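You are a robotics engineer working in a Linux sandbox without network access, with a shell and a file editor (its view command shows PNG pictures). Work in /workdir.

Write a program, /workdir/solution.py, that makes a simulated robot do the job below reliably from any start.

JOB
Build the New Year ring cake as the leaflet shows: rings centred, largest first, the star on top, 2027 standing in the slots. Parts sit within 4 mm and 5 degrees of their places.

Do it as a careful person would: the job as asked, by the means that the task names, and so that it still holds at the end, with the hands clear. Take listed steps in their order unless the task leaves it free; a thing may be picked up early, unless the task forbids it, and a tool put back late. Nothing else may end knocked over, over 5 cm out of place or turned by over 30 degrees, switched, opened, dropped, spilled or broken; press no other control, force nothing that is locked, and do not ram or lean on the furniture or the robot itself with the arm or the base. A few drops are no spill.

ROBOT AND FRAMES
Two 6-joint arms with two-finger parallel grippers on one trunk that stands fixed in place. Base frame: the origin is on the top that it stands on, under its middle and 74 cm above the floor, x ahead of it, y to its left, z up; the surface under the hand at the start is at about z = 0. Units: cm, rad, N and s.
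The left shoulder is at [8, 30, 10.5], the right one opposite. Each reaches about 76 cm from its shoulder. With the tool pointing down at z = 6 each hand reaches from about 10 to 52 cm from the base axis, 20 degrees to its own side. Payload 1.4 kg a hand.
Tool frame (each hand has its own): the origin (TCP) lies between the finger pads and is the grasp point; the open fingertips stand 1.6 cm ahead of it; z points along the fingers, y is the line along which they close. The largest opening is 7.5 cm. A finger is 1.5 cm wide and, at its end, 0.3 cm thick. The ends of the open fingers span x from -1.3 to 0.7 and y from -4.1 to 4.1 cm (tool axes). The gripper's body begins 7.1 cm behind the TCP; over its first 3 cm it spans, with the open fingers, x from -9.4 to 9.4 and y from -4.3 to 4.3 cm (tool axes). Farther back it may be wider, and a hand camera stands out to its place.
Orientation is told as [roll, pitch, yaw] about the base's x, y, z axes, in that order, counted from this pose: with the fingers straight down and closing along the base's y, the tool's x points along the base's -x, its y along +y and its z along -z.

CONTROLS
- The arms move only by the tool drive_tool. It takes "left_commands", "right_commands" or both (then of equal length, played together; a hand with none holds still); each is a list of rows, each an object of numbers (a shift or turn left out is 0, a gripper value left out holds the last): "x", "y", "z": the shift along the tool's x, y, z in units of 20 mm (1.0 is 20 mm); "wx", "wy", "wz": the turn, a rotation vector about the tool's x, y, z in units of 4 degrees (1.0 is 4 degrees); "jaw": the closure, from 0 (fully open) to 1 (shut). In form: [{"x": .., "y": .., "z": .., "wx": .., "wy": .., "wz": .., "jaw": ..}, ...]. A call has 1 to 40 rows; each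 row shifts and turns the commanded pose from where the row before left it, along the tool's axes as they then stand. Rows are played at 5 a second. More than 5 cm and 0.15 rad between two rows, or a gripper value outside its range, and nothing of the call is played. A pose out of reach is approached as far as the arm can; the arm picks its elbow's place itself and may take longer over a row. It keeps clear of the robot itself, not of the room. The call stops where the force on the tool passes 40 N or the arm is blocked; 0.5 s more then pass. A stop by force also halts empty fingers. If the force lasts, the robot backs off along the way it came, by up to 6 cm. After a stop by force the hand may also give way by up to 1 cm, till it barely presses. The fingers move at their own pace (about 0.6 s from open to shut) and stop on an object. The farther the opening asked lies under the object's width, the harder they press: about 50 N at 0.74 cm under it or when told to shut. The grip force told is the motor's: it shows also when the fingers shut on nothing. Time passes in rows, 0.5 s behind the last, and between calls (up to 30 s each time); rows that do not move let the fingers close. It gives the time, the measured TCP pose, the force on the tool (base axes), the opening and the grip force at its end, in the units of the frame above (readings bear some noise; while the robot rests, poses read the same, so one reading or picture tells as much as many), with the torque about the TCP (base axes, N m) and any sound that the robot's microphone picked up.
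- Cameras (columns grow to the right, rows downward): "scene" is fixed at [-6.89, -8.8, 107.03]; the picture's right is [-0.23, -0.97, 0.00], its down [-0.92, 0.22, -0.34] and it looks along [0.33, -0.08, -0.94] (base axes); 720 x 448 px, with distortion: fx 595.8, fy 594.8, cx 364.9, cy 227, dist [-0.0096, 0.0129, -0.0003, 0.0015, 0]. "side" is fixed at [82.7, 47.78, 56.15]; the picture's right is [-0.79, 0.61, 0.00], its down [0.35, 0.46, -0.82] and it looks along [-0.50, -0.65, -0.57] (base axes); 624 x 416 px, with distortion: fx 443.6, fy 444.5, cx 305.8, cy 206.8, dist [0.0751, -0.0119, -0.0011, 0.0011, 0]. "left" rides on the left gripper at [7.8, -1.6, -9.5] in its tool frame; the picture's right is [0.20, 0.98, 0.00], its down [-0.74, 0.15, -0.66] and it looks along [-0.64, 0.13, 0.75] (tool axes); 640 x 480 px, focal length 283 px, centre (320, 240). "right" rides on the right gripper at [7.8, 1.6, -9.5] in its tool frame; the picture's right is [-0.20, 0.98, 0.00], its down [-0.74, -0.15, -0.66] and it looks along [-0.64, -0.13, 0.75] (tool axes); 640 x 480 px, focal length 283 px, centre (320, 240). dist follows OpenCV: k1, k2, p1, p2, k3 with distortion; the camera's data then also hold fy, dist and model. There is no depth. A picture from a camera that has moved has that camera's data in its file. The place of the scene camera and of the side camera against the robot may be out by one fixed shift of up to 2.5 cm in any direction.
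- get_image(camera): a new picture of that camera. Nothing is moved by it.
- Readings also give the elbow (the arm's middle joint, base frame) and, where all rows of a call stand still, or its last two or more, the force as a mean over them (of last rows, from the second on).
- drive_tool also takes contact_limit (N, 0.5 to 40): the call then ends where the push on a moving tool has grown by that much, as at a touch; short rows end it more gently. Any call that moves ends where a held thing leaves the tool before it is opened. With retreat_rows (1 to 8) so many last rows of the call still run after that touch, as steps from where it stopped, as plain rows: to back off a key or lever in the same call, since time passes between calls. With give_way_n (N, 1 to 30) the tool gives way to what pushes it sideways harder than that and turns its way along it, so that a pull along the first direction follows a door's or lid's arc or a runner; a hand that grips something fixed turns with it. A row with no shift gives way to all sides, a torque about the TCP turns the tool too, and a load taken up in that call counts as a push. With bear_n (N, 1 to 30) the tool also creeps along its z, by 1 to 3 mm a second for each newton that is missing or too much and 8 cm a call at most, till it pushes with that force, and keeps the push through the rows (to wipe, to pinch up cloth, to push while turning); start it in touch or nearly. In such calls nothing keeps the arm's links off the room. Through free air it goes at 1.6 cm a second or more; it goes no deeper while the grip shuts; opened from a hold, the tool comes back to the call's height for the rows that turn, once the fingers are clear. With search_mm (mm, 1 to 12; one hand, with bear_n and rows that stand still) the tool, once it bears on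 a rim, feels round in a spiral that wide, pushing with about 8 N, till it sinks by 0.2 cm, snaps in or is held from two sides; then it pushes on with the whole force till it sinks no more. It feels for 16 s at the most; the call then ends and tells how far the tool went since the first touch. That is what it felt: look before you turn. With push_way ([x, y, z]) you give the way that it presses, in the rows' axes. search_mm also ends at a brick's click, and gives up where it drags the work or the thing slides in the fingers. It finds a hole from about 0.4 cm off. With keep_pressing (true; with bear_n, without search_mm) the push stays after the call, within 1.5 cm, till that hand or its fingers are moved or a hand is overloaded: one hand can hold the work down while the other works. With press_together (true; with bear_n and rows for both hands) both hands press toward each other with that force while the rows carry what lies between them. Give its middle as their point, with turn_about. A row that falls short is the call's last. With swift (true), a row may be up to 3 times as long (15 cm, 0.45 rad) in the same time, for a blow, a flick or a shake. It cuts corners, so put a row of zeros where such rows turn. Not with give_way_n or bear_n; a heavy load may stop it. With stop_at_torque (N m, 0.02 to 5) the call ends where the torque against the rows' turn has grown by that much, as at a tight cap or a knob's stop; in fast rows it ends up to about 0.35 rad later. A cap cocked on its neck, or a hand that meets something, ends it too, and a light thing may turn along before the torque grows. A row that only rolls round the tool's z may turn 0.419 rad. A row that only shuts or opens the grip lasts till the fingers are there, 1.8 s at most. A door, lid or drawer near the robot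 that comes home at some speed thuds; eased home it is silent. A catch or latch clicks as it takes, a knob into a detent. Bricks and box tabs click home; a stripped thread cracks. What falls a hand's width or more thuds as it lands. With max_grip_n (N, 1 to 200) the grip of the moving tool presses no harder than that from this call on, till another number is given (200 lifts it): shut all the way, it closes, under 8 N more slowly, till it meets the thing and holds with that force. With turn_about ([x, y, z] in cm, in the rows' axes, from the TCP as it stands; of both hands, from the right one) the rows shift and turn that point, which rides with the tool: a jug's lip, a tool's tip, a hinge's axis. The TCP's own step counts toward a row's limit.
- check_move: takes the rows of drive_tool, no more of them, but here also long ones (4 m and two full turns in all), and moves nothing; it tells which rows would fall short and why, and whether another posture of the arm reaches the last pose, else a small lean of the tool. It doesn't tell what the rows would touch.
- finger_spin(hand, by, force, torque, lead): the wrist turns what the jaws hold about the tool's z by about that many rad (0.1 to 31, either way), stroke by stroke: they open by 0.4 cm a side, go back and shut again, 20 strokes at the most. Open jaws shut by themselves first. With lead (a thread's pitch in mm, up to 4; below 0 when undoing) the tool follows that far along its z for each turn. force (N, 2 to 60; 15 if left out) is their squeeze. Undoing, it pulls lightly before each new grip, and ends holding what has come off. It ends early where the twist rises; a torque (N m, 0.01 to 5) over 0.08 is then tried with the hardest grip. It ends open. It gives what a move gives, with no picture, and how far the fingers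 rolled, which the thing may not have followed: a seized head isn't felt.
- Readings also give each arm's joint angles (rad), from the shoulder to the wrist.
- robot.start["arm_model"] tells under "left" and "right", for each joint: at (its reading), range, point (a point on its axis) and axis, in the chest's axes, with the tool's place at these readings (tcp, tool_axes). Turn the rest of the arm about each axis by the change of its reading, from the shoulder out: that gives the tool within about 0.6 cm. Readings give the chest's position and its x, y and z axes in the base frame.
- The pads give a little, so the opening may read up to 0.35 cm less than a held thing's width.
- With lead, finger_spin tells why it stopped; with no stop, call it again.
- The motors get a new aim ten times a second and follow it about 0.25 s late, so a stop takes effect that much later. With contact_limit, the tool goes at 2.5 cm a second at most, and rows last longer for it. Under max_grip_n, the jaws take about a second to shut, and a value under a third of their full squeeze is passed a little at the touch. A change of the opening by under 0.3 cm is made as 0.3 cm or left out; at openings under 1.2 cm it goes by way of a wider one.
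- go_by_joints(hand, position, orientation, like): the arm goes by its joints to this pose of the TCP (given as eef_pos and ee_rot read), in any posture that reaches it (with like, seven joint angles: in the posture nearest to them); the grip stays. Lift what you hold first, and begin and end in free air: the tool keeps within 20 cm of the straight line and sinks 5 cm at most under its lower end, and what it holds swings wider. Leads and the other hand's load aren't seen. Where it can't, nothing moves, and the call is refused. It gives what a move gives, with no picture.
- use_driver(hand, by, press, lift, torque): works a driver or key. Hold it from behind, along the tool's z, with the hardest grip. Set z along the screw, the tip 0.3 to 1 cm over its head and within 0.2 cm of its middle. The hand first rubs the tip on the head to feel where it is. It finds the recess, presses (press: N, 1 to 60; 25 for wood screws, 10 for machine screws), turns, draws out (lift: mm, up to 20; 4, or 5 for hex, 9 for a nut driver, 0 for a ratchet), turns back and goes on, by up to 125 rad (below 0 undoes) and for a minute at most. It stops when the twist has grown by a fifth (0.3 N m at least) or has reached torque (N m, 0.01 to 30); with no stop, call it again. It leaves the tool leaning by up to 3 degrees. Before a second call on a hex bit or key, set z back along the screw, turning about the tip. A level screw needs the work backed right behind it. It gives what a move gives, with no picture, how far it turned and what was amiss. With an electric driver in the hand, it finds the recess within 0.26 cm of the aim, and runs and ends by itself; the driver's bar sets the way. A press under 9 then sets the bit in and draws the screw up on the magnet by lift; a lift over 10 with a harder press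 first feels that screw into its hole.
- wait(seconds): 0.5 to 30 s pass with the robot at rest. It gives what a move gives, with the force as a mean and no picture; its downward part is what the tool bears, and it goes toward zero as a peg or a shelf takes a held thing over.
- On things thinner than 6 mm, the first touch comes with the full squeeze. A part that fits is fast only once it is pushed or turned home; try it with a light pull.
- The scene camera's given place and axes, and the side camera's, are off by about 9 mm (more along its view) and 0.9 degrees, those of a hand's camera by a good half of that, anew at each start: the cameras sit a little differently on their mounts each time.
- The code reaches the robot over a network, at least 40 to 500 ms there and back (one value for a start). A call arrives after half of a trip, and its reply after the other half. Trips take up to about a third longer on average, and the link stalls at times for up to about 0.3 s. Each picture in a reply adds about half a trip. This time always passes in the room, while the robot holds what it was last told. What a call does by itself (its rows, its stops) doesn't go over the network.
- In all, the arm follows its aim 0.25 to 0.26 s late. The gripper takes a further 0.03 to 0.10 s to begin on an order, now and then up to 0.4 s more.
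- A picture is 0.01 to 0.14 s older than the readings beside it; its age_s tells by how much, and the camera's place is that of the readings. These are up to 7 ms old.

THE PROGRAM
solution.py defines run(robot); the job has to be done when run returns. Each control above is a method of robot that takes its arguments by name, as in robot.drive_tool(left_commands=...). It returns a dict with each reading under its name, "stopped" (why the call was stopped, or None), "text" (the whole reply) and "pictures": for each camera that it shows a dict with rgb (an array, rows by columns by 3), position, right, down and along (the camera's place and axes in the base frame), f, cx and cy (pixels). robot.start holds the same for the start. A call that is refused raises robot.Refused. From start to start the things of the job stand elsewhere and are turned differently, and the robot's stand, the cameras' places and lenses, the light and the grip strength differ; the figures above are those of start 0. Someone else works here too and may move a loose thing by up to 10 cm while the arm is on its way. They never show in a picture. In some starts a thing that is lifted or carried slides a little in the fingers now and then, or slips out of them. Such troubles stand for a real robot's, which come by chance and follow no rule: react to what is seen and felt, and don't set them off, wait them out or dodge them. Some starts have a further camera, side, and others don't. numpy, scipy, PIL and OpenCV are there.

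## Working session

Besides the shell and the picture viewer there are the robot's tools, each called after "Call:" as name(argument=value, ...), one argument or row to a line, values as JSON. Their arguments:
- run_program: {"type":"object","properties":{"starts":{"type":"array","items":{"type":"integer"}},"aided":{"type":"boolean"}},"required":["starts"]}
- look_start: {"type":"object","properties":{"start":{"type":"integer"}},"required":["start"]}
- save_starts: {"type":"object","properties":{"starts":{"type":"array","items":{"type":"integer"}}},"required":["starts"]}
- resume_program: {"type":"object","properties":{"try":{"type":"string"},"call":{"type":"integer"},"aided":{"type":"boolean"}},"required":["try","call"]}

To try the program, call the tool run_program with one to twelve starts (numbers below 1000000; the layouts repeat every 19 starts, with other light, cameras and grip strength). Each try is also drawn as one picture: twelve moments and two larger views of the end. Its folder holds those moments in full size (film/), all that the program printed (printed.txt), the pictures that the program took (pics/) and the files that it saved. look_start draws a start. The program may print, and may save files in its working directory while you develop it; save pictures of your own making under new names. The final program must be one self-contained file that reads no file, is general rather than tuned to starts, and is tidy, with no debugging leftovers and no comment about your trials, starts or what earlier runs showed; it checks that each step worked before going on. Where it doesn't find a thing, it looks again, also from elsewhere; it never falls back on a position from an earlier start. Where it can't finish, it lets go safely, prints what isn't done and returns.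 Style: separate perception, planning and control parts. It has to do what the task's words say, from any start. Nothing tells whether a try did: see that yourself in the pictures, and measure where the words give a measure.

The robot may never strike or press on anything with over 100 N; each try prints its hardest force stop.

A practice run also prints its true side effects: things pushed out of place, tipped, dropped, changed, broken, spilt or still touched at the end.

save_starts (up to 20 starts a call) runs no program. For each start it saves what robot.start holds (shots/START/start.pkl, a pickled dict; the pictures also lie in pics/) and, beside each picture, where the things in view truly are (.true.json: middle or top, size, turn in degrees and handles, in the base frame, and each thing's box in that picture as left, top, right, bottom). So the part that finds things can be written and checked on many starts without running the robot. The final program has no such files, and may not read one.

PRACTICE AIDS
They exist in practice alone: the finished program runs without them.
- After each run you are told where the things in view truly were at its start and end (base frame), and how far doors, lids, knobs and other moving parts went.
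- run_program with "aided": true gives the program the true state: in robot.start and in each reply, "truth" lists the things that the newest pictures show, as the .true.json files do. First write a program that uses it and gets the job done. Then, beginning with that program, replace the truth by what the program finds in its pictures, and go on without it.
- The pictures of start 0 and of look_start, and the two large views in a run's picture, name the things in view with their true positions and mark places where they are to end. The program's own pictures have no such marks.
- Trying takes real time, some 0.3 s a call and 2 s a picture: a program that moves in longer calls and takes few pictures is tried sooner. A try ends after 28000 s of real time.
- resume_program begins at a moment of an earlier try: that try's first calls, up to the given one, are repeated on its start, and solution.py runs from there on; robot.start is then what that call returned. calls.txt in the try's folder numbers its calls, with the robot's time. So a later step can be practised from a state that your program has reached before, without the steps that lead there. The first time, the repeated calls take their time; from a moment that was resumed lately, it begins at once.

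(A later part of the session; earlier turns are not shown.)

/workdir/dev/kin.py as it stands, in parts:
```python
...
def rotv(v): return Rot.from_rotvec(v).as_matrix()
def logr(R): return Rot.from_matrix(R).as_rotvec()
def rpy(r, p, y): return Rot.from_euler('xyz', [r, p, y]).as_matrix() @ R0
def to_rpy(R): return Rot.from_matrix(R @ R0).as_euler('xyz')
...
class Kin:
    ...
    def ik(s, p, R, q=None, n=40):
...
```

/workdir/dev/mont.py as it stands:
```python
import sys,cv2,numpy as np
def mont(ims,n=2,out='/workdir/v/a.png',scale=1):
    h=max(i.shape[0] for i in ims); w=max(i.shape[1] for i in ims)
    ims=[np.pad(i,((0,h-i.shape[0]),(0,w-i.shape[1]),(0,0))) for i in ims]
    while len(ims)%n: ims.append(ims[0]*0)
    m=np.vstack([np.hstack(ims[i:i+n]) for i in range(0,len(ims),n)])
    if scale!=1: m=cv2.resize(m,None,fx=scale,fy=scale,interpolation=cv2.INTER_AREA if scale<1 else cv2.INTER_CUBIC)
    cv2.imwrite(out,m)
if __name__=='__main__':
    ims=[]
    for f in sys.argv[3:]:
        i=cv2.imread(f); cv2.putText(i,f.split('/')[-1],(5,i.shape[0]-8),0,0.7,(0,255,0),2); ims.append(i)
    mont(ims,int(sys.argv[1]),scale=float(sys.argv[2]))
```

View /workdir/v/a.png

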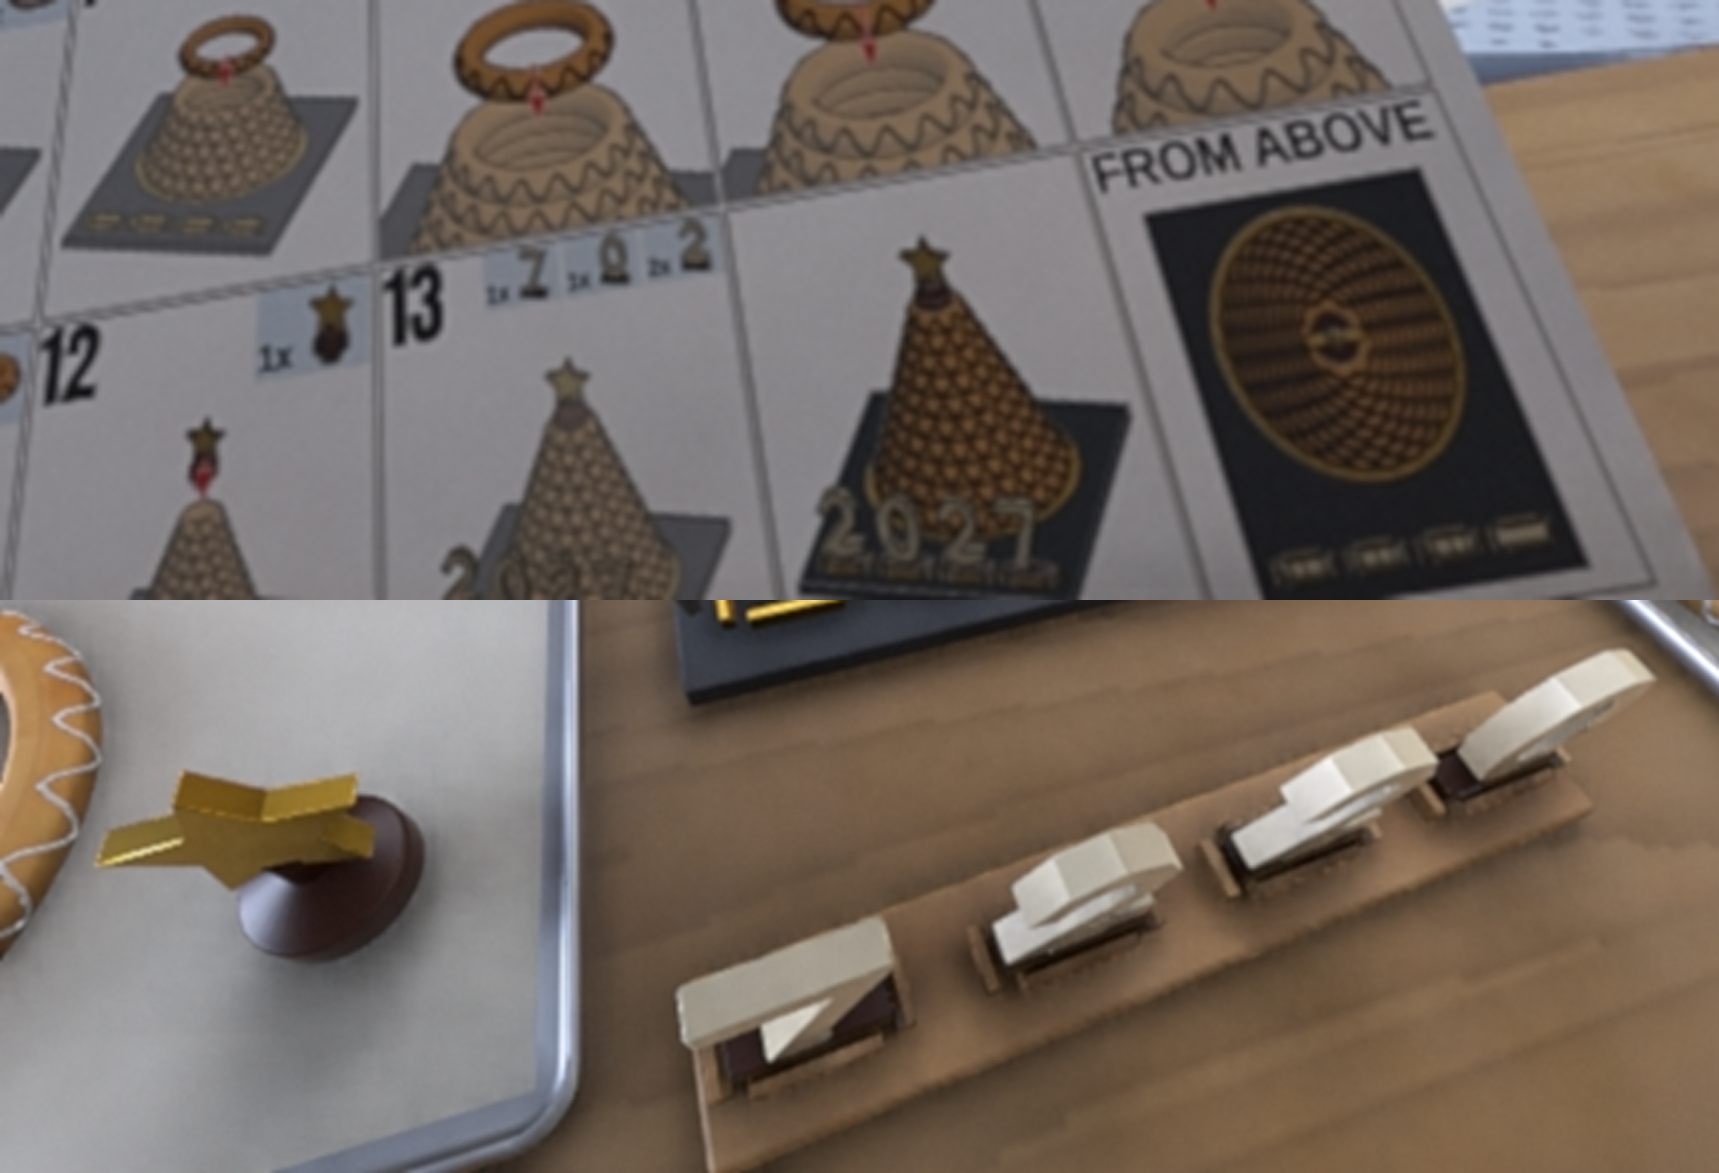

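View /workdir/runs/003_start0/film.png

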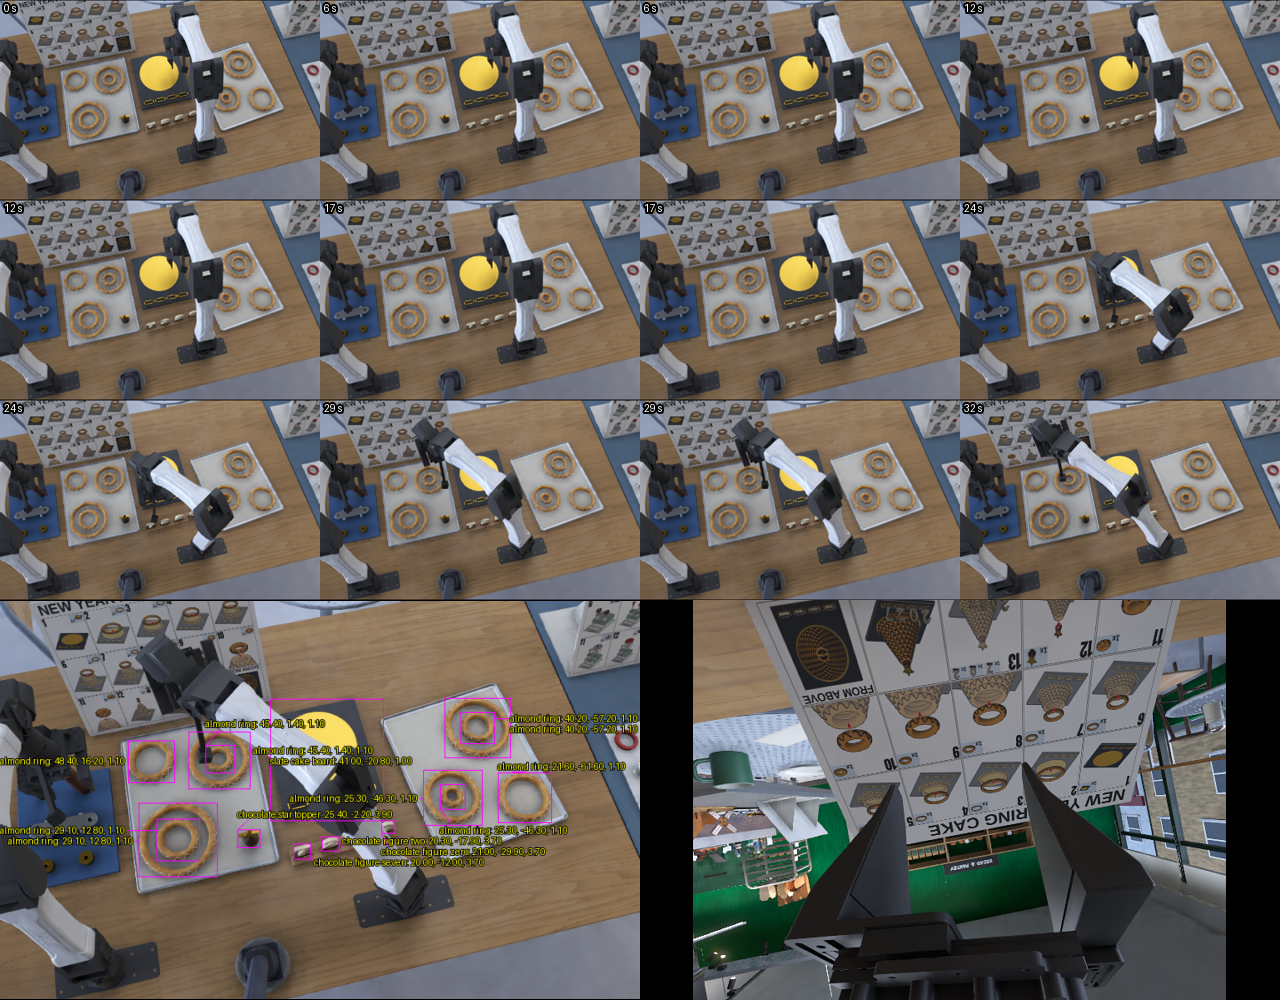

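```bash
cd /workdir; cat > dev/arm0.py <<'EOF'
class Arm:
    def __init__(s, robot, side, log):
        s.r = robot; s.side = side; s.log = log
        s.k = Kin(robot.start, side)
        s.read(robot.start); s.cp, s.cR = s.p.copy(), s.R.copy()
        pc = robot.start['pictures'][side]
        s.tc = s.R.T @ (pc['position'] - s.p)
        s.Rc = s.R.T @ np.array([pc['right'], pc['down'], pc['along']]).T
    def read(s, o):
        s.o = o
        s.p = np.array(o[s.side + '_eef_pos'], float); s.R = rpy(*o[s.side + '_ee_rot'])
    def drive(s, rows, **kw):
        t = time.time()
        o = s.r.drive_tool(**{s.side + '_commands': rows}, **kw)
        s.read(o)
        print('T %.1f real %.1f' % (o['time'], time.time() - t), s.p, np.round(o[s.side + '_ee_rot'], 3), o[s.side + '_ft_force'], o[s.side + '_gripper_width'], o[s.side + '_grip_force'], o['stopped'])
        return o
    def rows(s, p0, R0_, p, R, step=3.0, astep=0.14):
        w = logr(R0_.T @ R)
        n = max(1, int(np.ceil(max(np.linalg.norm(p - p0) / step, np.linalg.norm(w) / astep))))
        out = []
        for i in range(n):
            Ri = R0_ @ rotv(w * i / n)
            d = Ri.T @ (p - p0) / n / 2; a = w / n / np.radians(4)
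            out.append(dict(x=d[0], y=d[1], z=d[2], wx=a[0], wy=a[1], wz=a[2]))
        return [{k: float(v) for k, v in r.items()} for r in out]
    def go(s, p, R, step=3.0, **kw):
        p = np.array(p, float)
        print('go', p.round(2), np.round(to_rpy(R), 3))
        o = s.drive(s.rows(s.cp, s.cR, p, R, step) + [{'x': 0.0}], **kw)
        s.cp, s.cR = p, R
        return o
    def pic(s, tag, cam=None):
        o = s.r.get_image(camera=cam or s.side)
        s.log.append(dict(tag=tag, side=s.side, read=s.o, pic=o['pictures'][cam or s.side], cp=s.cp, cR=s.cR, keys=list(o)))
    def aim(s, X, R, d, px=(320, 120)):
        v = np.array([(px[0] - 320) / 283, (px[1] - 240) / 283, 1]); v /= np.linalg.norm(v)
        return np.array(X) - R @ (s.tc + s.Rc @ v * d)
    def ok(s, p, R):
        q, e = s.k.ik(np.array(p, float), R)
        return e < 0.01 and (q - s.k.lo).min() > 0.05 and (s.k.hi - q).min() > 0.05
EOF
cat > dev/exp2.py <<'EOF'
def run(robot):
    log = []
    rng = np.random.default_rng(1)
    B = [t for t in robot.start['truth'] if 'board' in t['name']][0]
    X = np.array(B['centre'])
    for side, n in (('left', 14), ('right', 30)):
        a = Arm(robot, side, log)
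        sg = 1 if side == 'left' else -1
        a.go(a.cp + [0, 0, 5], rpy(0, -0.3, 0))
        if side == 'left':
            b = Arm(robot, 'right', log)
            b.go(b.cp + [0, 0, 4], rpy(0, -0.3, 0)); b.go([30, -52, 16], rpy(0, -0.2, -0.7))
            a.go([30, 15, 17], rpy(0, -0.3, -0.5))
        else:
            a.cp, a.cR = b.cp, b.cR
        az = math.atan2(X[1] - 30 * sg, X[0] - 6)
        P = []
        for i in range(3000):
            R = rpy(rng.uniform(-.3, .3), rng.uniform(-.6, .3), az + rng.uniform(-1.7, 1.7))
            p = a.aim(X, R, rng.uniform(20, 32), (rng.uniform(260, 380), rng.uniform(100, 150)))
            if p[2] > 10 and (p + R @ a.tc)[2] > 14 and p[0] < 48 and a.ok(p, R): P.append((p, R))
            if len(P) == n: break
        P.sort(key=lambda t: to_rpy(t[1])[2])
        for p, R in P:
            a.go(p, R); a.pic('board')
        for j in (0.2, 0.4, 0.6, 0.8, 1.0, 0.7, 0.0):
            a.drive([{'jaw': j}] * 2); a.pic('jaw')
        if side == 'left':
            a.go([30, 15, 17], rpy(0, -0.3, -0.5)); a.go([30, 30, 17], rpy(0, -0.3, 0))
    pickle.dump(dict(log=log, start=robot.start), open('log.pkl', 'wb'))
EOF
sed -i "s/a.go(a.cp + \[0, 0, 5\], rpy(0, -0.3, 0))/if side == 'left': a.go(a.cp + [0, 0, 5], rpy(0, -0.3, 0))/" dev/exp2.py
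cat dev/kin.py dev/arm0.py dev/exp2.py > solution.py
```

```text
(no output)
```

Call:
run_program(
  starts=[2,3,11],
  aided=true,
)

```text
start 2: the program ran to its end; ended at 140 s after 122 calls; force stops 0; side effects: none; picture: runs/004_start2/film.png
truly, at the start (base frame, cm): slate cake board middle [36.5, 3.8, 1.0], turned -91.0 degrees; almond ring middle [22.3, 38.5, 1.1], turned -89.0 degrees; almond ring middle [49.9, -35.0, 1.1], turned -96.0 degrees; almond ring middle [38.9, 27.4, 1.1], turned -89.0 degrees; almond ring middle [37.8, -21.1, 1.1], turned -96.0 degrees; almond ring middle [30.8, -35.1, 1.1], turned -96.0 degrees; almond ring middle [41.5, 42.3, 1.1], turned -89.0 degrees; almond ring middle [22.3, 38.5, 1.1], turned -89.0 degrees; almond ring middle [49.9, -35.0, 1.1], turned -96.0 degrees; almond ring middle [38.9, 27.4, 1.1], turned -89.0 degrees; almond ring middle [37.8, -21.1, 1.1], turned -96.0 degrees; chocolate star topper middle [19.0, 23.4, 3.9], turned -89.0 degrees; chocolate figure two middle [15.9, 6.7, 3.7], turned -105.0 degrees; chocolate figure zero middle [12.8, -4.9, 3.7], turned -105.0 degrees; chocolate figure two middle [14.3, 0.9, 3.7], turned -105.0 degrees; chocolate figure seven middle [17.4, 12.4, 3.7], turned -105.0 degrees
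truly, at the end (base frame, cm): slate cake board middle [36.5, 3.8, 1.0], turned -91.0 degrees; almond ring middle [22.3, 38.5, 1.1], turned -89.0 degrees; almond ring middle [49.9, -35.0, 1.1], turned -96.0 degrees; almond ring middle [38.9, 27.4, 1.1], turned -89.0 degrees; almond ring middle [37.8, -21.1, 1.1], turned -96.0 degrees; almond ring middle [30.8, -35.1, 1.1], turned -96.0 degrees; almond ring middle [41.5, 42.3, 1.1], turned -89.0 degrees; almond ring middle [22.3, 38.5, 1.1], turned -89.0 degrees; almond ring middle [49.9, -35.0, 1.1], turned -96.0 degrees; almond ring middle [38.9, 27.4, 1.1], turned -89.0 degrees; almond ring middle [37.8, -21.1, 1.1], turned -96.0 degrees; chocolate star topper middle [19.0, 23.4, 3.9], turned -89.0 degrees; chocolate figure two middle [15.9, 6.7, 3.7], turned -105.0 degrees; chocolate figure zero middle [12.8, -4.9, 3.7], turned -105.0 degrees; chocolate figure two middle [14.3, 0.9, 3.7], turned -105.0 degrees; chocolate figure seven middle [17.4, 12.4, 3.7], turned -105.0 degrees
real 1.4 [32.32  2.34 10.73] [-0.077 -0.529  1.307] [3.2, 3.8, 3.2] 7.5 0.0 None
go [33.87 -3.67 11.58] [-0.091 -0.526  1.346]
T 101.2 real 1.4 [34.23 -3.33 11.5 ] [-0.1   -0.531  1.339] [2.4, 4.3, 2.0] 7.5 0.0 None
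go [37.03 -5.32 19.57] [-0.042 -0.349  1.353]
T 103.2 real 1.4 [36.64 -5.15 19.81] [-0.042 -0.359  1.351] [-6.9, -4.3, -5.5] 7.5 0.1 None
go [36.03  0.49 12.49] [ 0.088 -0.349  1.555]
T 105.5 real 1.6 [35.81 -0.04 12.71] [ 0.087 -0.337  1.541] [-3.9, -4.2, -1.9] 7.5 0.1 None
go [37.28 -0.39 13.43] [-0.078 -0.306  1.575]
T 107.4 real 1.2 [37.15 -0.34 12.89] [-0.054 -0.304  1.574] [5.5, 3.6, 1.3] 7.5 0.0 None
go [36.22 -4.34 16.45] [-0.127 -0.512  1.656]
T 109.4 real 1.3 [36.19 -4.41 16.15] [-0.115 -0.498  1.646] [5.4, 3.9, 3.5] 7.5 0.0 None
go [29.46 -5.65 13.74] [-0.253 -0.476  1.688]
T 111.5 real 1.4 [29.44 -5.61 13.67] [-0.237 -0.478  1.693] [4.2, 2.3, 1.9] 7.5 0.0 None
go [32.   -7.89 17.68] [-0.158 -0.568  1.755]
T 113.4 real 1.3 [31.89 -8.04 17.68] [-0.166 -0.567  1.752] [-6.3, -2.8, -4.7] 7.5 0.3 None
go [38.44  0.31 13.75] [-0.1   -0.313  1.834]
T 115.7 real 1.6 [38.28  0.17 14.07] [-0.099 -0.328  1.831] [-2.5, -2.7, -0.9] 7.5 0.0 None
go [33.29  1.58 12.58] [-0.137 -0.081  1.875]
T 117.6 real 1.3 [33.34  1.92 12.78] [-0.143 -0.1    1.885] [-0.2, 0.0, -0.1] 7.5 0.0 None
go [38.23  2.15 12.19] [-0.215 -0.064  1.921]
T 119.6 real 1.4 [37.65  2.08 12.53] [-0.208 -0.074  1.922] [-8.0, -9.9, -6.4] 7.5 0.1 None
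go [29.55  0.45 13.97] [-0.239 -0.128  2.047]
T 121.9 real 1.5 [29.75  0.27 13.69] [-0.23  -0.112  2.046] [3.3, 4.3, 1.4] 7.5 0.0 None
go [36.37 -6.6  15.93] [-0.294 -0.306  2.303]
T 124.2 real 1.8 [36.59 -6.56 15.3 ] [-0.286 -0.297  2.29 ] [2.7, 1.4, -0.3] 7.5 0.1 None
go [36.92 -2.26 12.96] [-0.154 -0.335  2.391]
T 126.1 real 1.4 [37.09 -2.51 13.09] [-0.161 -0.328  2.38 ] [-4.3, -3.3, -1.9] 7.5 0.0 None
T 128.0 real 1.2 [37.11 -2.48 13.1 ] [-0.162 -0.326  2.388] [-3.6, -4.0, -2.2] 6.0 0.1 None
T 129.9 real 1.1 [37.1  -2.48 13.11] [-0.164 -0.326  2.388] [-1.1, -0.2, -0.7] 4.5 0.1 None
T 131.8 real 1.0 [37.1  -2.47 13.11] [-0.164 -0.326  2.388] [-0.2, -1.0, 0.7] 3.0 0.0 None
T 133.7 real 1.0 [37.09 -2.46 13.11] [-0.164 -0.326  2.388] [-0.1, -0.8, -0.4] 1.5 0.1 None
T 135.6 real 1.0 [37.08 -2.46 13.11] [-0.164 -0.326  2.39 ] [-1.0, 0.1, -0.3] 0.0 43.8 None
T 137.5 real 1.1 [37.08 -2.46 13.12] [-0.164 -0.326  2.39 ] [-0.1, -1.1, -0.2] 2.2 0.0 None
T 139.6 real 1.2 [37.09 -2.46 13.12] [-0.164 -0.326  2.39 ] [0.1, -0.9, -0.7] 7.49 0.2 None

start 3: the program ran to its end; ended at 106 s after 122 calls; force stops 0; side effects: none; picture: runs/004_start3/film.png
truly, at the start (base frame, cm): slate cake board middle [41.5, -21.0, 1.0], turned -90.0 degrees; almond ring middle [29.1, 13.2, 1.1], turned -90.0 degrees; almond ring middle [46.2, -58.1, 1.1], turned -83.0 degrees; almond ring middle [45.5, 1.8, 1.1], turned -90.0 degrees; almond ring middle [31.3, -47.4, 1.1], turned -83.0 degrees; almond ring middle [27.6, -62.7, 1.1], turned -83.0 degrees; almond ring middle [48.4, 16.6, 1.1], turned -90.0 degrees; almond ring middle [29.1, 13.2, 1.1], turned -90.0 degrees; almond ring middle [46.2, -58.1, 1.1], turned -83.0 degrees; almond ring middle [45.5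, 1.8, 1.1], turned -90.0 degrees; almond ring middle [31.3, -47.4, 1.1], turned -83.0 degrees; chocolate star topper middle [25.5, -1.8, 3.9], turned -90.0 degrees; chocolate figure two middle [19.0, -19.9, 3.7], turned -77.0 degrees; chocolate figure zero middle [21.7, -31.6, 3.7], turned -77.0 degrees; chocolate figure two middle [20.4, -25.7, 3.7], turned -77.0 degrees; chocolate figure seven middle [17.7, -14.1, 3.7], turned -77.0 degrees
truly, at the end (base frame, cm): slate cake board middle [41.5, -21.0, 1.0], turned -90.0 degrees; almond ring middle [29.1, 13.2, 1.1], turned -90.0 degrees; almond ring middle [46.2, -58.1, 1.1], turned -83.0 degrees; almond ring middle [45.5, 1.8, 1.1], turned -90.0 degrees; almond ring middle [31.3, -47.4, 1.1], turned -83.0 degrees; almond ring middle [27.6, -62.7, 1.1], turned -83.0 degrees; almond ring middle [48.4, 16.6, 1.1], turned -90.0 degrees; almond ring middle [29.1, 13.2, 1.1], turned -90.0 degrees; almond ring middle [46.2, -58.1, 1.1], turned -83.0 degrees; almond ring middle [45.5, 1.8, 1.1], turned -90.0 degrees; almond ring middle [31.3, -47.4, 1.1], turned -83.0 degrees; chocolate star topper middle [25.5, -1.8, 3.9], turned -90.0 degrees; chocolate figure two middle [19.0, -19.9, 3.7], turned -77.0 degrees; chocolate figure zero middle [21.7, -31.6, 3.7], turned -77.0 degrees; chocolate figure two middle [20.4, -25.7, 3.7], turned -77.0 degrees; chocolate figure seven middle [17.7, -14.1, 3.7], turned -77.0 degrees
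37.31 -23.77  12.79] [ 0.038 -0.364  0.248]
T 76.1 real 0.8 [ 37.24 -23.79  12.85] [ 0.049 -0.354  0.236] [4.4, 0.1, 2.2] 7.51 0.0 None
go [ 38.1  -25.36  18.43] [ 0.131 -0.225  0.278]
T 77.4 real 1.0 [ 37.95 -25.26  18.45] [ 0.122 -0.234  0.279] [-4.6, 0.6, -3.9] 7.51 0.1 None
go [ 39.52 -24.33  10.77] [ 0.192 -0.562  0.41 ]
T 78.9 real 1.2 [ 39.5  -24.28  10.49] [ 0.197 -0.544  0.408] [5.0, 0.7, 0.9] 7.51 0.1 None
go [ 36.95 -20.    14.14] [-0.221 -0.128  0.544]
T 80.8 real 1.4 [ 36.99 -20.1   14.2 ] [-0.222 -0.142  0.551] [-4.0, -3.5, -2.1] 7.51 0.1 None
go [ 37.47 -22.65  12.59] [ 0.034 -0.409  0.654]
T 82.3 real 1.2 [ 37.41 -22.52  12.42] [ 0.033 -0.398  0.653] [4.4, 2.4, 1.8] 7.51 0.1 None
go [ 33.77 -16.8   17.63] [-0.288 -0.186  0.872]
T 83.8 real 1.1 [ 33.65 -16.8   17.56] [-0.286 -0.196  0.88 ] [-3.1, -5.1, -4.3] 7.51 0.1 None
go [ 39.99 -33.68  13.84] [ 0.12  -0.586  1.042]
T 86.1 real 1.7 [ 39.9  -33.69  13.94] [ 0.103 -0.582  1.049] [-4.9, 2.8, -1.9] 7.51 0.0 None
go [ 38.03 -31.39  19.  ] [-0.192 -0.5    1.373]
T 87.6 real 1.1 [ 38.01 -31.35  18.87] [-0.173 -0.513  1.354] [3.3, -1.3, 2.1] 7.51 0.1 None
go [ 42.21 -26.09  11.29] [ 0.054 -0.37   1.549]
T 89.3 real 1.4 [ 42.24 -26.16  11.44] [ 0.037 -0.379  1.548] [0.3, -1.4, 0.7] 7.51 0.1 None
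go [ 39.44 -23.87  15.69] [-0.088 -0.116  1.679]
T 90.8 real 1.1 [ 39.43 -23.94  15.37] [-0.082 -0.122  1.681] [-1.1, -2.2, -1.8] 7.51 0.1 None
go [ 42.49 -28.71  13.55] [-0.259 -0.559  1.691]
T 92.5 real 1.4 [ 42.32 -28.7   14.03] [-0.264 -0.551  1.695] [3.4, 0.5, 2.6] 7.51 0.0 None
go [ 37.61 -16.3   10.49] [-0.018  0.241  1.816]
T 94.8 real 2.2 [ 37.52 -16.41  10.54] [-0.028  0.231  1.819] [-4.3, -3.3, -1.8] 7.51 0.0 None
go [ 40.23 -21.56  14.33] [-0.141  0.008  1.92 ]
T 96.4 real 1.2 [ 40.15 -21.56  14.13] [-0.134  0.016  1.923] [-2.3, 0.8, -1.2] 7.51 0.0 None
T 97.7 real 0.9 [ 40.15 -21.54  14.14] [-0.134  0.016  1.925] [2.3, 2.1, -0.1] 5.99 0.1 None
T 99.2 real 1.2 [ 40.15 -21.55  14.14] [-0.134  0.016  1.925] [1.1, 1.0, 0.1] 4.5 0.2 None
T 100.5 real 1.0 [ 40.15 -21.55  14.15] [-0.134  0.016  1.925] [1.9, 1.1, -0.2] 3.01 0.0 None
T 102.2 real 1.4 [ 40.15 -21.55  14.15] [-0.134  0.016  1.923] [1.1, 1.0, 0.4] 1.49 0.1 None
T 103.5 real 0.9 [ 40.15 -21.56  14.15] [-0.134  0.016  1.923] [1.8, 1.1, -0.3] 0.0 39.5 None
T 104.8 real 0.9 [ 40.15 -21.56  14.16] [-0.134  0.016  1.923] [2.4, 1.9, -0.1] 2.2 0.1 None
T 106.3 real 0.9 [ 40.15 -21.57  14.16] [-0.134  0.016  1.923] [0.9, 1.2, -0.4] 7.51 0.1 None

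start 11: the program ran to its end; ended at 99 s after 122 calls; force stops 0; side effects: none; picture: runs/004_start11/film.png
truly, at the start (base frame, cm): slate cake board middle [38.2, 4.7, 1.0], turned -90.0 degrees; almond ring middle [24.3, 38.9, 1.1], turned -92.0 degrees; almond ring middle [43.5, -35.8, 1.1], turned -100.0 degrees; almond ring middle [40.3, 26.9, 1.1], turned -92.0 degrees; almond ring middle [32.3, -21.2, 1.1], turned -100.0 degrees; almond ring middle [24.4, -34.7, 1.1], turned -100.0 degrees; almond ring middle [43.7, 41.6, 1.1], turned -92.0 degrees; almond ring middle [24.3, 38.9, 1.1], turned -92.0 degrees; almond ring middle [43.5, -35.8, 1.1], turned -100.0 degrees; almond ring middle [40.3, 26.9, 1.1], turned -92.0 degrees; almond ring middle [32.3, -21.2, 1.1], turned -100.0 degrees; chocolate star topper middle [20.2, 24.0, 3.9], turned -92.0 degrees; chocolate figure two middle [15.8, 6.6, 3.7], turned -116.0 degrees; chocolate figure zero middle [10.6, -4.3, 3.7], turned -116.0 degrees; chocolate figure two middle [13.2, 1.2, 3.7], turned -116.0 degrees; chocolate figure seven middle [18.4, 11.9, 3.7], turned -116.0 degrees
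truly, at the end (base frame, cm): slate cake board middle [38.2, 4.7, 1.0], turned -90.0 degrees; almond ring middle [24.3, 38.9, 1.1], turned -92.0 degrees; almond ring middle [43.5, -35.8, 1.1], turned -100.0 degrees; almond ring middle [40.3, 26.9, 1.1], turned -92.0 degrees; almond ring middle [32.3, -21.2, 1.1], turned -100.0 degrees; almond ring middle [24.4, -34.7, 1.1], turned -100.0 degrees; almond ring middle [43.7, 41.6, 1.1], turned -92.0 degrees; almond ring middle [24.3, 38.9, 1.1], turned -92.0 degrees; almond ring middle [43.5, -35.8, 1.1], turned -100.0 degrees; almond ring middle [40.3, 26.9, 1.1], turned -92.0 degrees; almond ring middle [32.3, -21.2, 1.1], turned -100.0 degrees; chocolate star topper middle [20.2, 24.0, 3.9], turned -92.0 degrees; chocolate figure two middle [15.8, 6.6, 3.7], turned -116.0 degrees; chocolate figure zero middle [10.6, -4.3, 3.7], turned -116.0 degrees; chocolate figure two middle [13.2, 1.2, 3.7], turned -116.0 degrees; chocolate figure seven middle [18.4, 11.9, 3.7], turned -116.0 degrees
 1.299]
T 71.5 real 0.9 [34.09  3.38 10.51] [-0.075 -0.525  1.29 ] [7.1, 10.6, 1.9] 7.5 0.1 None
go [35.49 -2.8  11.51] [-0.091 -0.526  1.332]
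T 73.0 real 0.8 [35.66 -2.44 11.17] [-0.09  -0.522  1.33 ] [0.7, 1.4, -1.2] 7.5 0.1 None
go [38.64 -4.52 19.5 ] [-0.042 -0.349  1.339]
T 74.4 real 0.8 [38.3  -4.19 19.71] [-0.047 -0.37   1.346] [-6.3, -4.5, -4.7] 7.5 0.0 None
go [40.11  0.44 10.78] [ 0.064 -0.406  1.489]
T 76.1 real 1.0 [40.12  0.15 10.99] [ 0.066 -0.398  1.475] [-5.9, -4.8, -2.9] 7.5 0.1 None
go [37.73  1.34 12.44] [ 0.088 -0.349  1.541]
T 77.3 real 0.8 [37.89  1.4  12.74] [ 0.084 -0.366  1.536] [-6.3, -5.4, -4.1] 7.5 0.0 None
go [38.97  0.43 13.38] [-0.078 -0.306  1.561]
T 78.6 real 0.8 [39.05  0.29 12.79] [-0.053 -0.295  1.555] [4.7, 3.4, 2.1] 7.5 0.0 None
go [31.09 -4.7  13.71] [-0.253 -0.476  1.674]
T 80.3 real 1.0 [31.25 -4.87 13.6 ] [-0.246 -0.466  1.662] [4.2, 2.5, 3.9] 7.5 0.1 None
go [33.61 -6.97 17.63] [-0.158 -0.568  1.741]
T 81.5 real 1.0 [33.52 -6.93 17.74] [-0.173 -0.569  1.749] [-5.9, -1.9, -2.6] 7.5 0.1 None
go [40.15  1.13 13.69] [-0.1   -0.313  1.82 ]
T 83.2 real 1.3 [40.23  1.24 14.23] [-0.108 -0.332  1.812] [-7.2, -6.7, -4.2] 7.5 0.1 None
go [35.02  2.47 12.56] [-0.137 -0.081  1.861]
T 84.4 real 0.9 [35.33  2.83 12.01] [-0.129 -0.084  1.866] [4.8, 7.0, 2.1] 7.5 0.1 None
go [39.97  2.95 12.16] [-0.215 -0.064  1.908]
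T 85.8 real 1.0 [39.94  2.96 12.69] [-0.218 -0.077  1.906] [5.1, 6.4, 5.3] 7.5 0.1 None
go [31.28  1.42 13.96] [-0.239 -0.128  2.033]
T 87.5 real 1.3 [31.52  1.15 13.36] [-0.227 -0.11   2.028] [4.9, 6.2, 2.5] 7.5 0.1 None
go [38.   -5.72 15.89] [-0.294 -0.306  2.289]
T 89.1 real 1.3 [38.2  -5.89 15.43] [-0.286 -0.304  2.279] [-6.0, -2.3, -6.0] 7.5 0.1 None
go [38.61 -1.38 12.92] [-0.154 -0.335  2.377]
T 90.4 real 1.0 [38.92 -1.84 13.3 ] [-0.168 -0.33   2.367] [-5.4, -4.8, -3.2] 7.5 0.0 None
T 91.6 real 0.9 [38.91 -1.79 13.25] [-0.164 -0.332  2.373] [-5.8, -4.8, -3.4] 6.0 0.1 None
T 92.9 real 0.9 [38.89 -1.77 13.25] [-0.166 -0.332  2.373] [-2.7, -2.7, -1.2] 4.5 0.1 None
T 94.1 real 1.0 [38.89 -1.77 13.25] [-0.166 -0.332  2.375] [-3.4, -2.3, -1.8] 3.0 0.1 None
T 95.3 real 1.0 [38.89 -1.77 13.25] [-0.166 -0.332  2.375] [-2.7, -2.9, -0.5] 1.5 0.2 None
T 96.6 real 1.1 [38.89 -1.76 13.25] [-0.166 -0.332  2.375] [-2.9, -2.1, -1.3] 0.0 38.3 None
T 97.9 real 1.0 [38.89 -1.76 13.25] [-0.166 -0.332  2.375] [-2.0, -1.5, -0.8] 2.19 0.0 None
T 99.3 real 1.1 [38.89 -1.75 13.25] [-0.166 -0.332  2.375] [-4.3, -2.3, -2.3] 7.5 0.1 None
```

```bash
cd /workdir; cat > dev/exp3.py <<'EOF'
import builtins
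_f = open('trace.txt', 'w')
def print(*a): builtins.print(*a, file=_f, flush=True)
def run(robot):
    log = []
    a = Arm(robot, 'right', log)
    l = Arm(robot, 'left', log)
    a.go([34, -22, 17], rpy(0, -0.2, 0))
    def look(X, r, d, tag, px=(320, 130), arm=a):
        R = rpy(*r); p = arm.aim(X, R, d, px)
        print(tag, p, p + R @ arm.tc, arm.ok(p, R))
        if arm.ok(p, R):
            arm.go(arm.cp * [1, 1, 0] + [0, 0, max(arm.cp[2], 13)], arm.cR)
            arm.go(p * [1, 1, 0] + [0, 0, max(p[2], 13)], R); arm.go(p, R); arm.pic(tag)
    # start 16: slots x=31.6, rack x=25, star (24.4,-2)
    look([31.5, -21, 1.5], (0, -0.1, 0), 17, 'slots', (320, 150))
    look([31.5, -24, 1.5], (0, 0.1, 0), 16, 'slots', (320, 150))
    look([31.5, -21, 1.5], (0, 0, 1.57), 16, 'slots', (320, 150))
    look([31.5, -21, 1.5], (0, 0, -1.57), 16, 'slots', (320, 150))
    look([25, -20, 3.5], (0, 0, -1.57), 17, 'figs', (320, 150))
    look([25, -20, 3.5], (0, 0.2, 0), 17, 'figs', (320, 150))
    look([25, -20, 3.5], (0, 0, 0), 20, 'figs', (320, 240))
    look([25, -20, 3.5], (0, 0.1, 0.5), 20, 'figs', (320, 240))
    look([25, -20, 3.5], (0, 0, 1.57), 17, 'figs', (320, 150))
    look([25, -20, 3.5], (0, 0, 2.2), 17, 'figs', (320, 200))
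    look([24.4, -2, 3.5], (0, 0, 1.57), 17, 'star', (320, 200))
    look([24.4, -2, 3.5], (0, -0.4, 0.8), 17, 'star', (320, 240))
    look([24.4, -2, 3.5], (0, -0.3, 0.0), 17, 'star', (320, 240))
    look([24.4, -2, 3.5], (0, -0.6, 0.3), 21, 'star', (320, 200))
    look([24.4, -2, 3.5], (0, -0.2, 0.3), 15, 'star', (320, 130))
    look([34, -46, 1], (0, -0.1, -0.5), 15, 'ring', (320, 150))
    look([34, -46, 1], (0, 0.2, -0.5), 15, 'ring', (320, 150))
    look([31, -61, 1], (0, -0.3, -0.9), 15, 'ring', (320, 170))
    a.go([30, -52, 16], rpy(0, -0.2, -0.7))
    l.go(l.cp + [0, 0, 5], rpy(0, -0.3, 0))
    look([25, -20, 3.5], (0, -0.5, -1.8), 24, 'figs', (320, 200), l)
    look([24.4, -2, 3.5], (0, -0.6, -1.4), 18, 'star', (320, 200), l)
    look([24.4, -2, 3.5], (0, -0.3, -2.4), 17, 'star', (320, 200), l)
    pickle.dump(dict(log=log, start=robot.start), open('log.pkl', 'wb'))
EOF
cat dev/kin.py dev/arm0.py dev/exp3.py > solution.py
```

```text
(no output)
```

Call:
run_program(
  starts=[16],
  aided=true,
)

```text
start 16: the program ran to its end; ended at 105 s after 87 calls; force stops 0; side effects: none; picture: runs/005_start16/film.png
truly, at the start (base frame, cm): slate cake board middle [41.5, -21.0, 1.0], turned -90.0 degrees; almond ring middle [28.0, 13.0, 1.1], turned -90.0 degrees; almond ring middle [49.7, -55.8, 1.1], turned -81.0 degrees; almond ring middle [44.4, 1.6, 1.1], turned -90.0 degrees; almond ring middle [34.4, -45.5, 1.1], turned -81.0 degrees; almond ring middle [31.3, -60.9, 1.1], turned -81.0 degrees; almond ring middle [47.3, 16.4, 1.1], turned -90.0 degrees; almond ring middle [28.0, 13.0, 1.1], turned -90.0 degrees; almond ring middle [49.7, -55.8, 1.1], turned -81.0 degrees; almond ring middle [44.4, 1.6, 1.1], turned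 -90.0 degrees; almond ring middle [34.4, -45.5, 1.1], turned -81.0 degrees; chocolate star topper middle [24.4, -2.0, 3.9], turned -90.0 degrees; chocolate figure two middle [25.0, -17.4, 3.7], turned -89.0 degrees; chocolate figure zero middle [25.3, -29.4, 3.7], turned -89.0 degrees; chocolate figure two middle [25.1, -23.4, 3.7], turned -89.0 degrees; chocolate figure seven middle [24.9, -11.4, 3.7], turned -89.0 degrees
truly, at the end (base frame, cm): slate cake board middle [41.5, -21.0, 1.0], turned -90.0 degrees; almond ring middle [28.0, 13.0, 1.1], turned -90.0 degrees; almond ring middle [49.7, -55.8, 1.1], turned -81.0 degrees; almond ring middle [44.4, 1.6, 1.1], turned -90.0 degrees; almond ring middle [34.4, -45.5, 1.1], turned -81.0 degrees; almond ring middle [31.3, -60.9, 1.1], turned -81.0 degrees; almond ring middle [47.3, 16.4, 1.1], turned -90.0 degrees; almond ring middle [28.0, 13.0, 1.1], turned -90.0 degrees; almond ring middle [49.7, -55.8, 1.1], turned -81.0 degrees; almond ring middle [44.4, 1.6, 1.1], turned -90.0 degrees; almond ring middle [34.4, -45.5, 1.1], turned -81.0 degrees; chocolate star topper middle [24.4, -2.0, 3.9], turned -90.0 degrees; chocolate figure two middle [25.0, -17.4, 3.7], turned -89.0 degrees; chocolate figure zero middle [25.3, -29.4, 3.7], turned -89.0 degrees; chocolate figure two middle [25.1, -23.4, 3.7], turned -89.0 degrees; chocolate figure seven middle [24.9, -11.4, 3.7], turned -89.0 degrees
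```

```bash
cd /workdir/dev; python3 -c "
import pickle,cv2,numpy as np
from mont import mont
L=pickle.load(open('../runs/005_start16/log.pkl','rb'))['log']
ims=[]
for i,e in enumerate(L):
    im=e['pic']['rgb'][:400,:,::-1].copy(); cv2.putText(im,f'{i} {e[\"tag\"]}',(5,390),0,.7,(0,255,0),2); ims.append(im)
print(len(L), L[0]['keys'])
mont(ims[:9],3,'../v/a.png'); mont(ims[9:],3,'../v/b.png')
"
```

```text
21 ['stopped', 'text', 'taken', 'truth', 'pictures']
```

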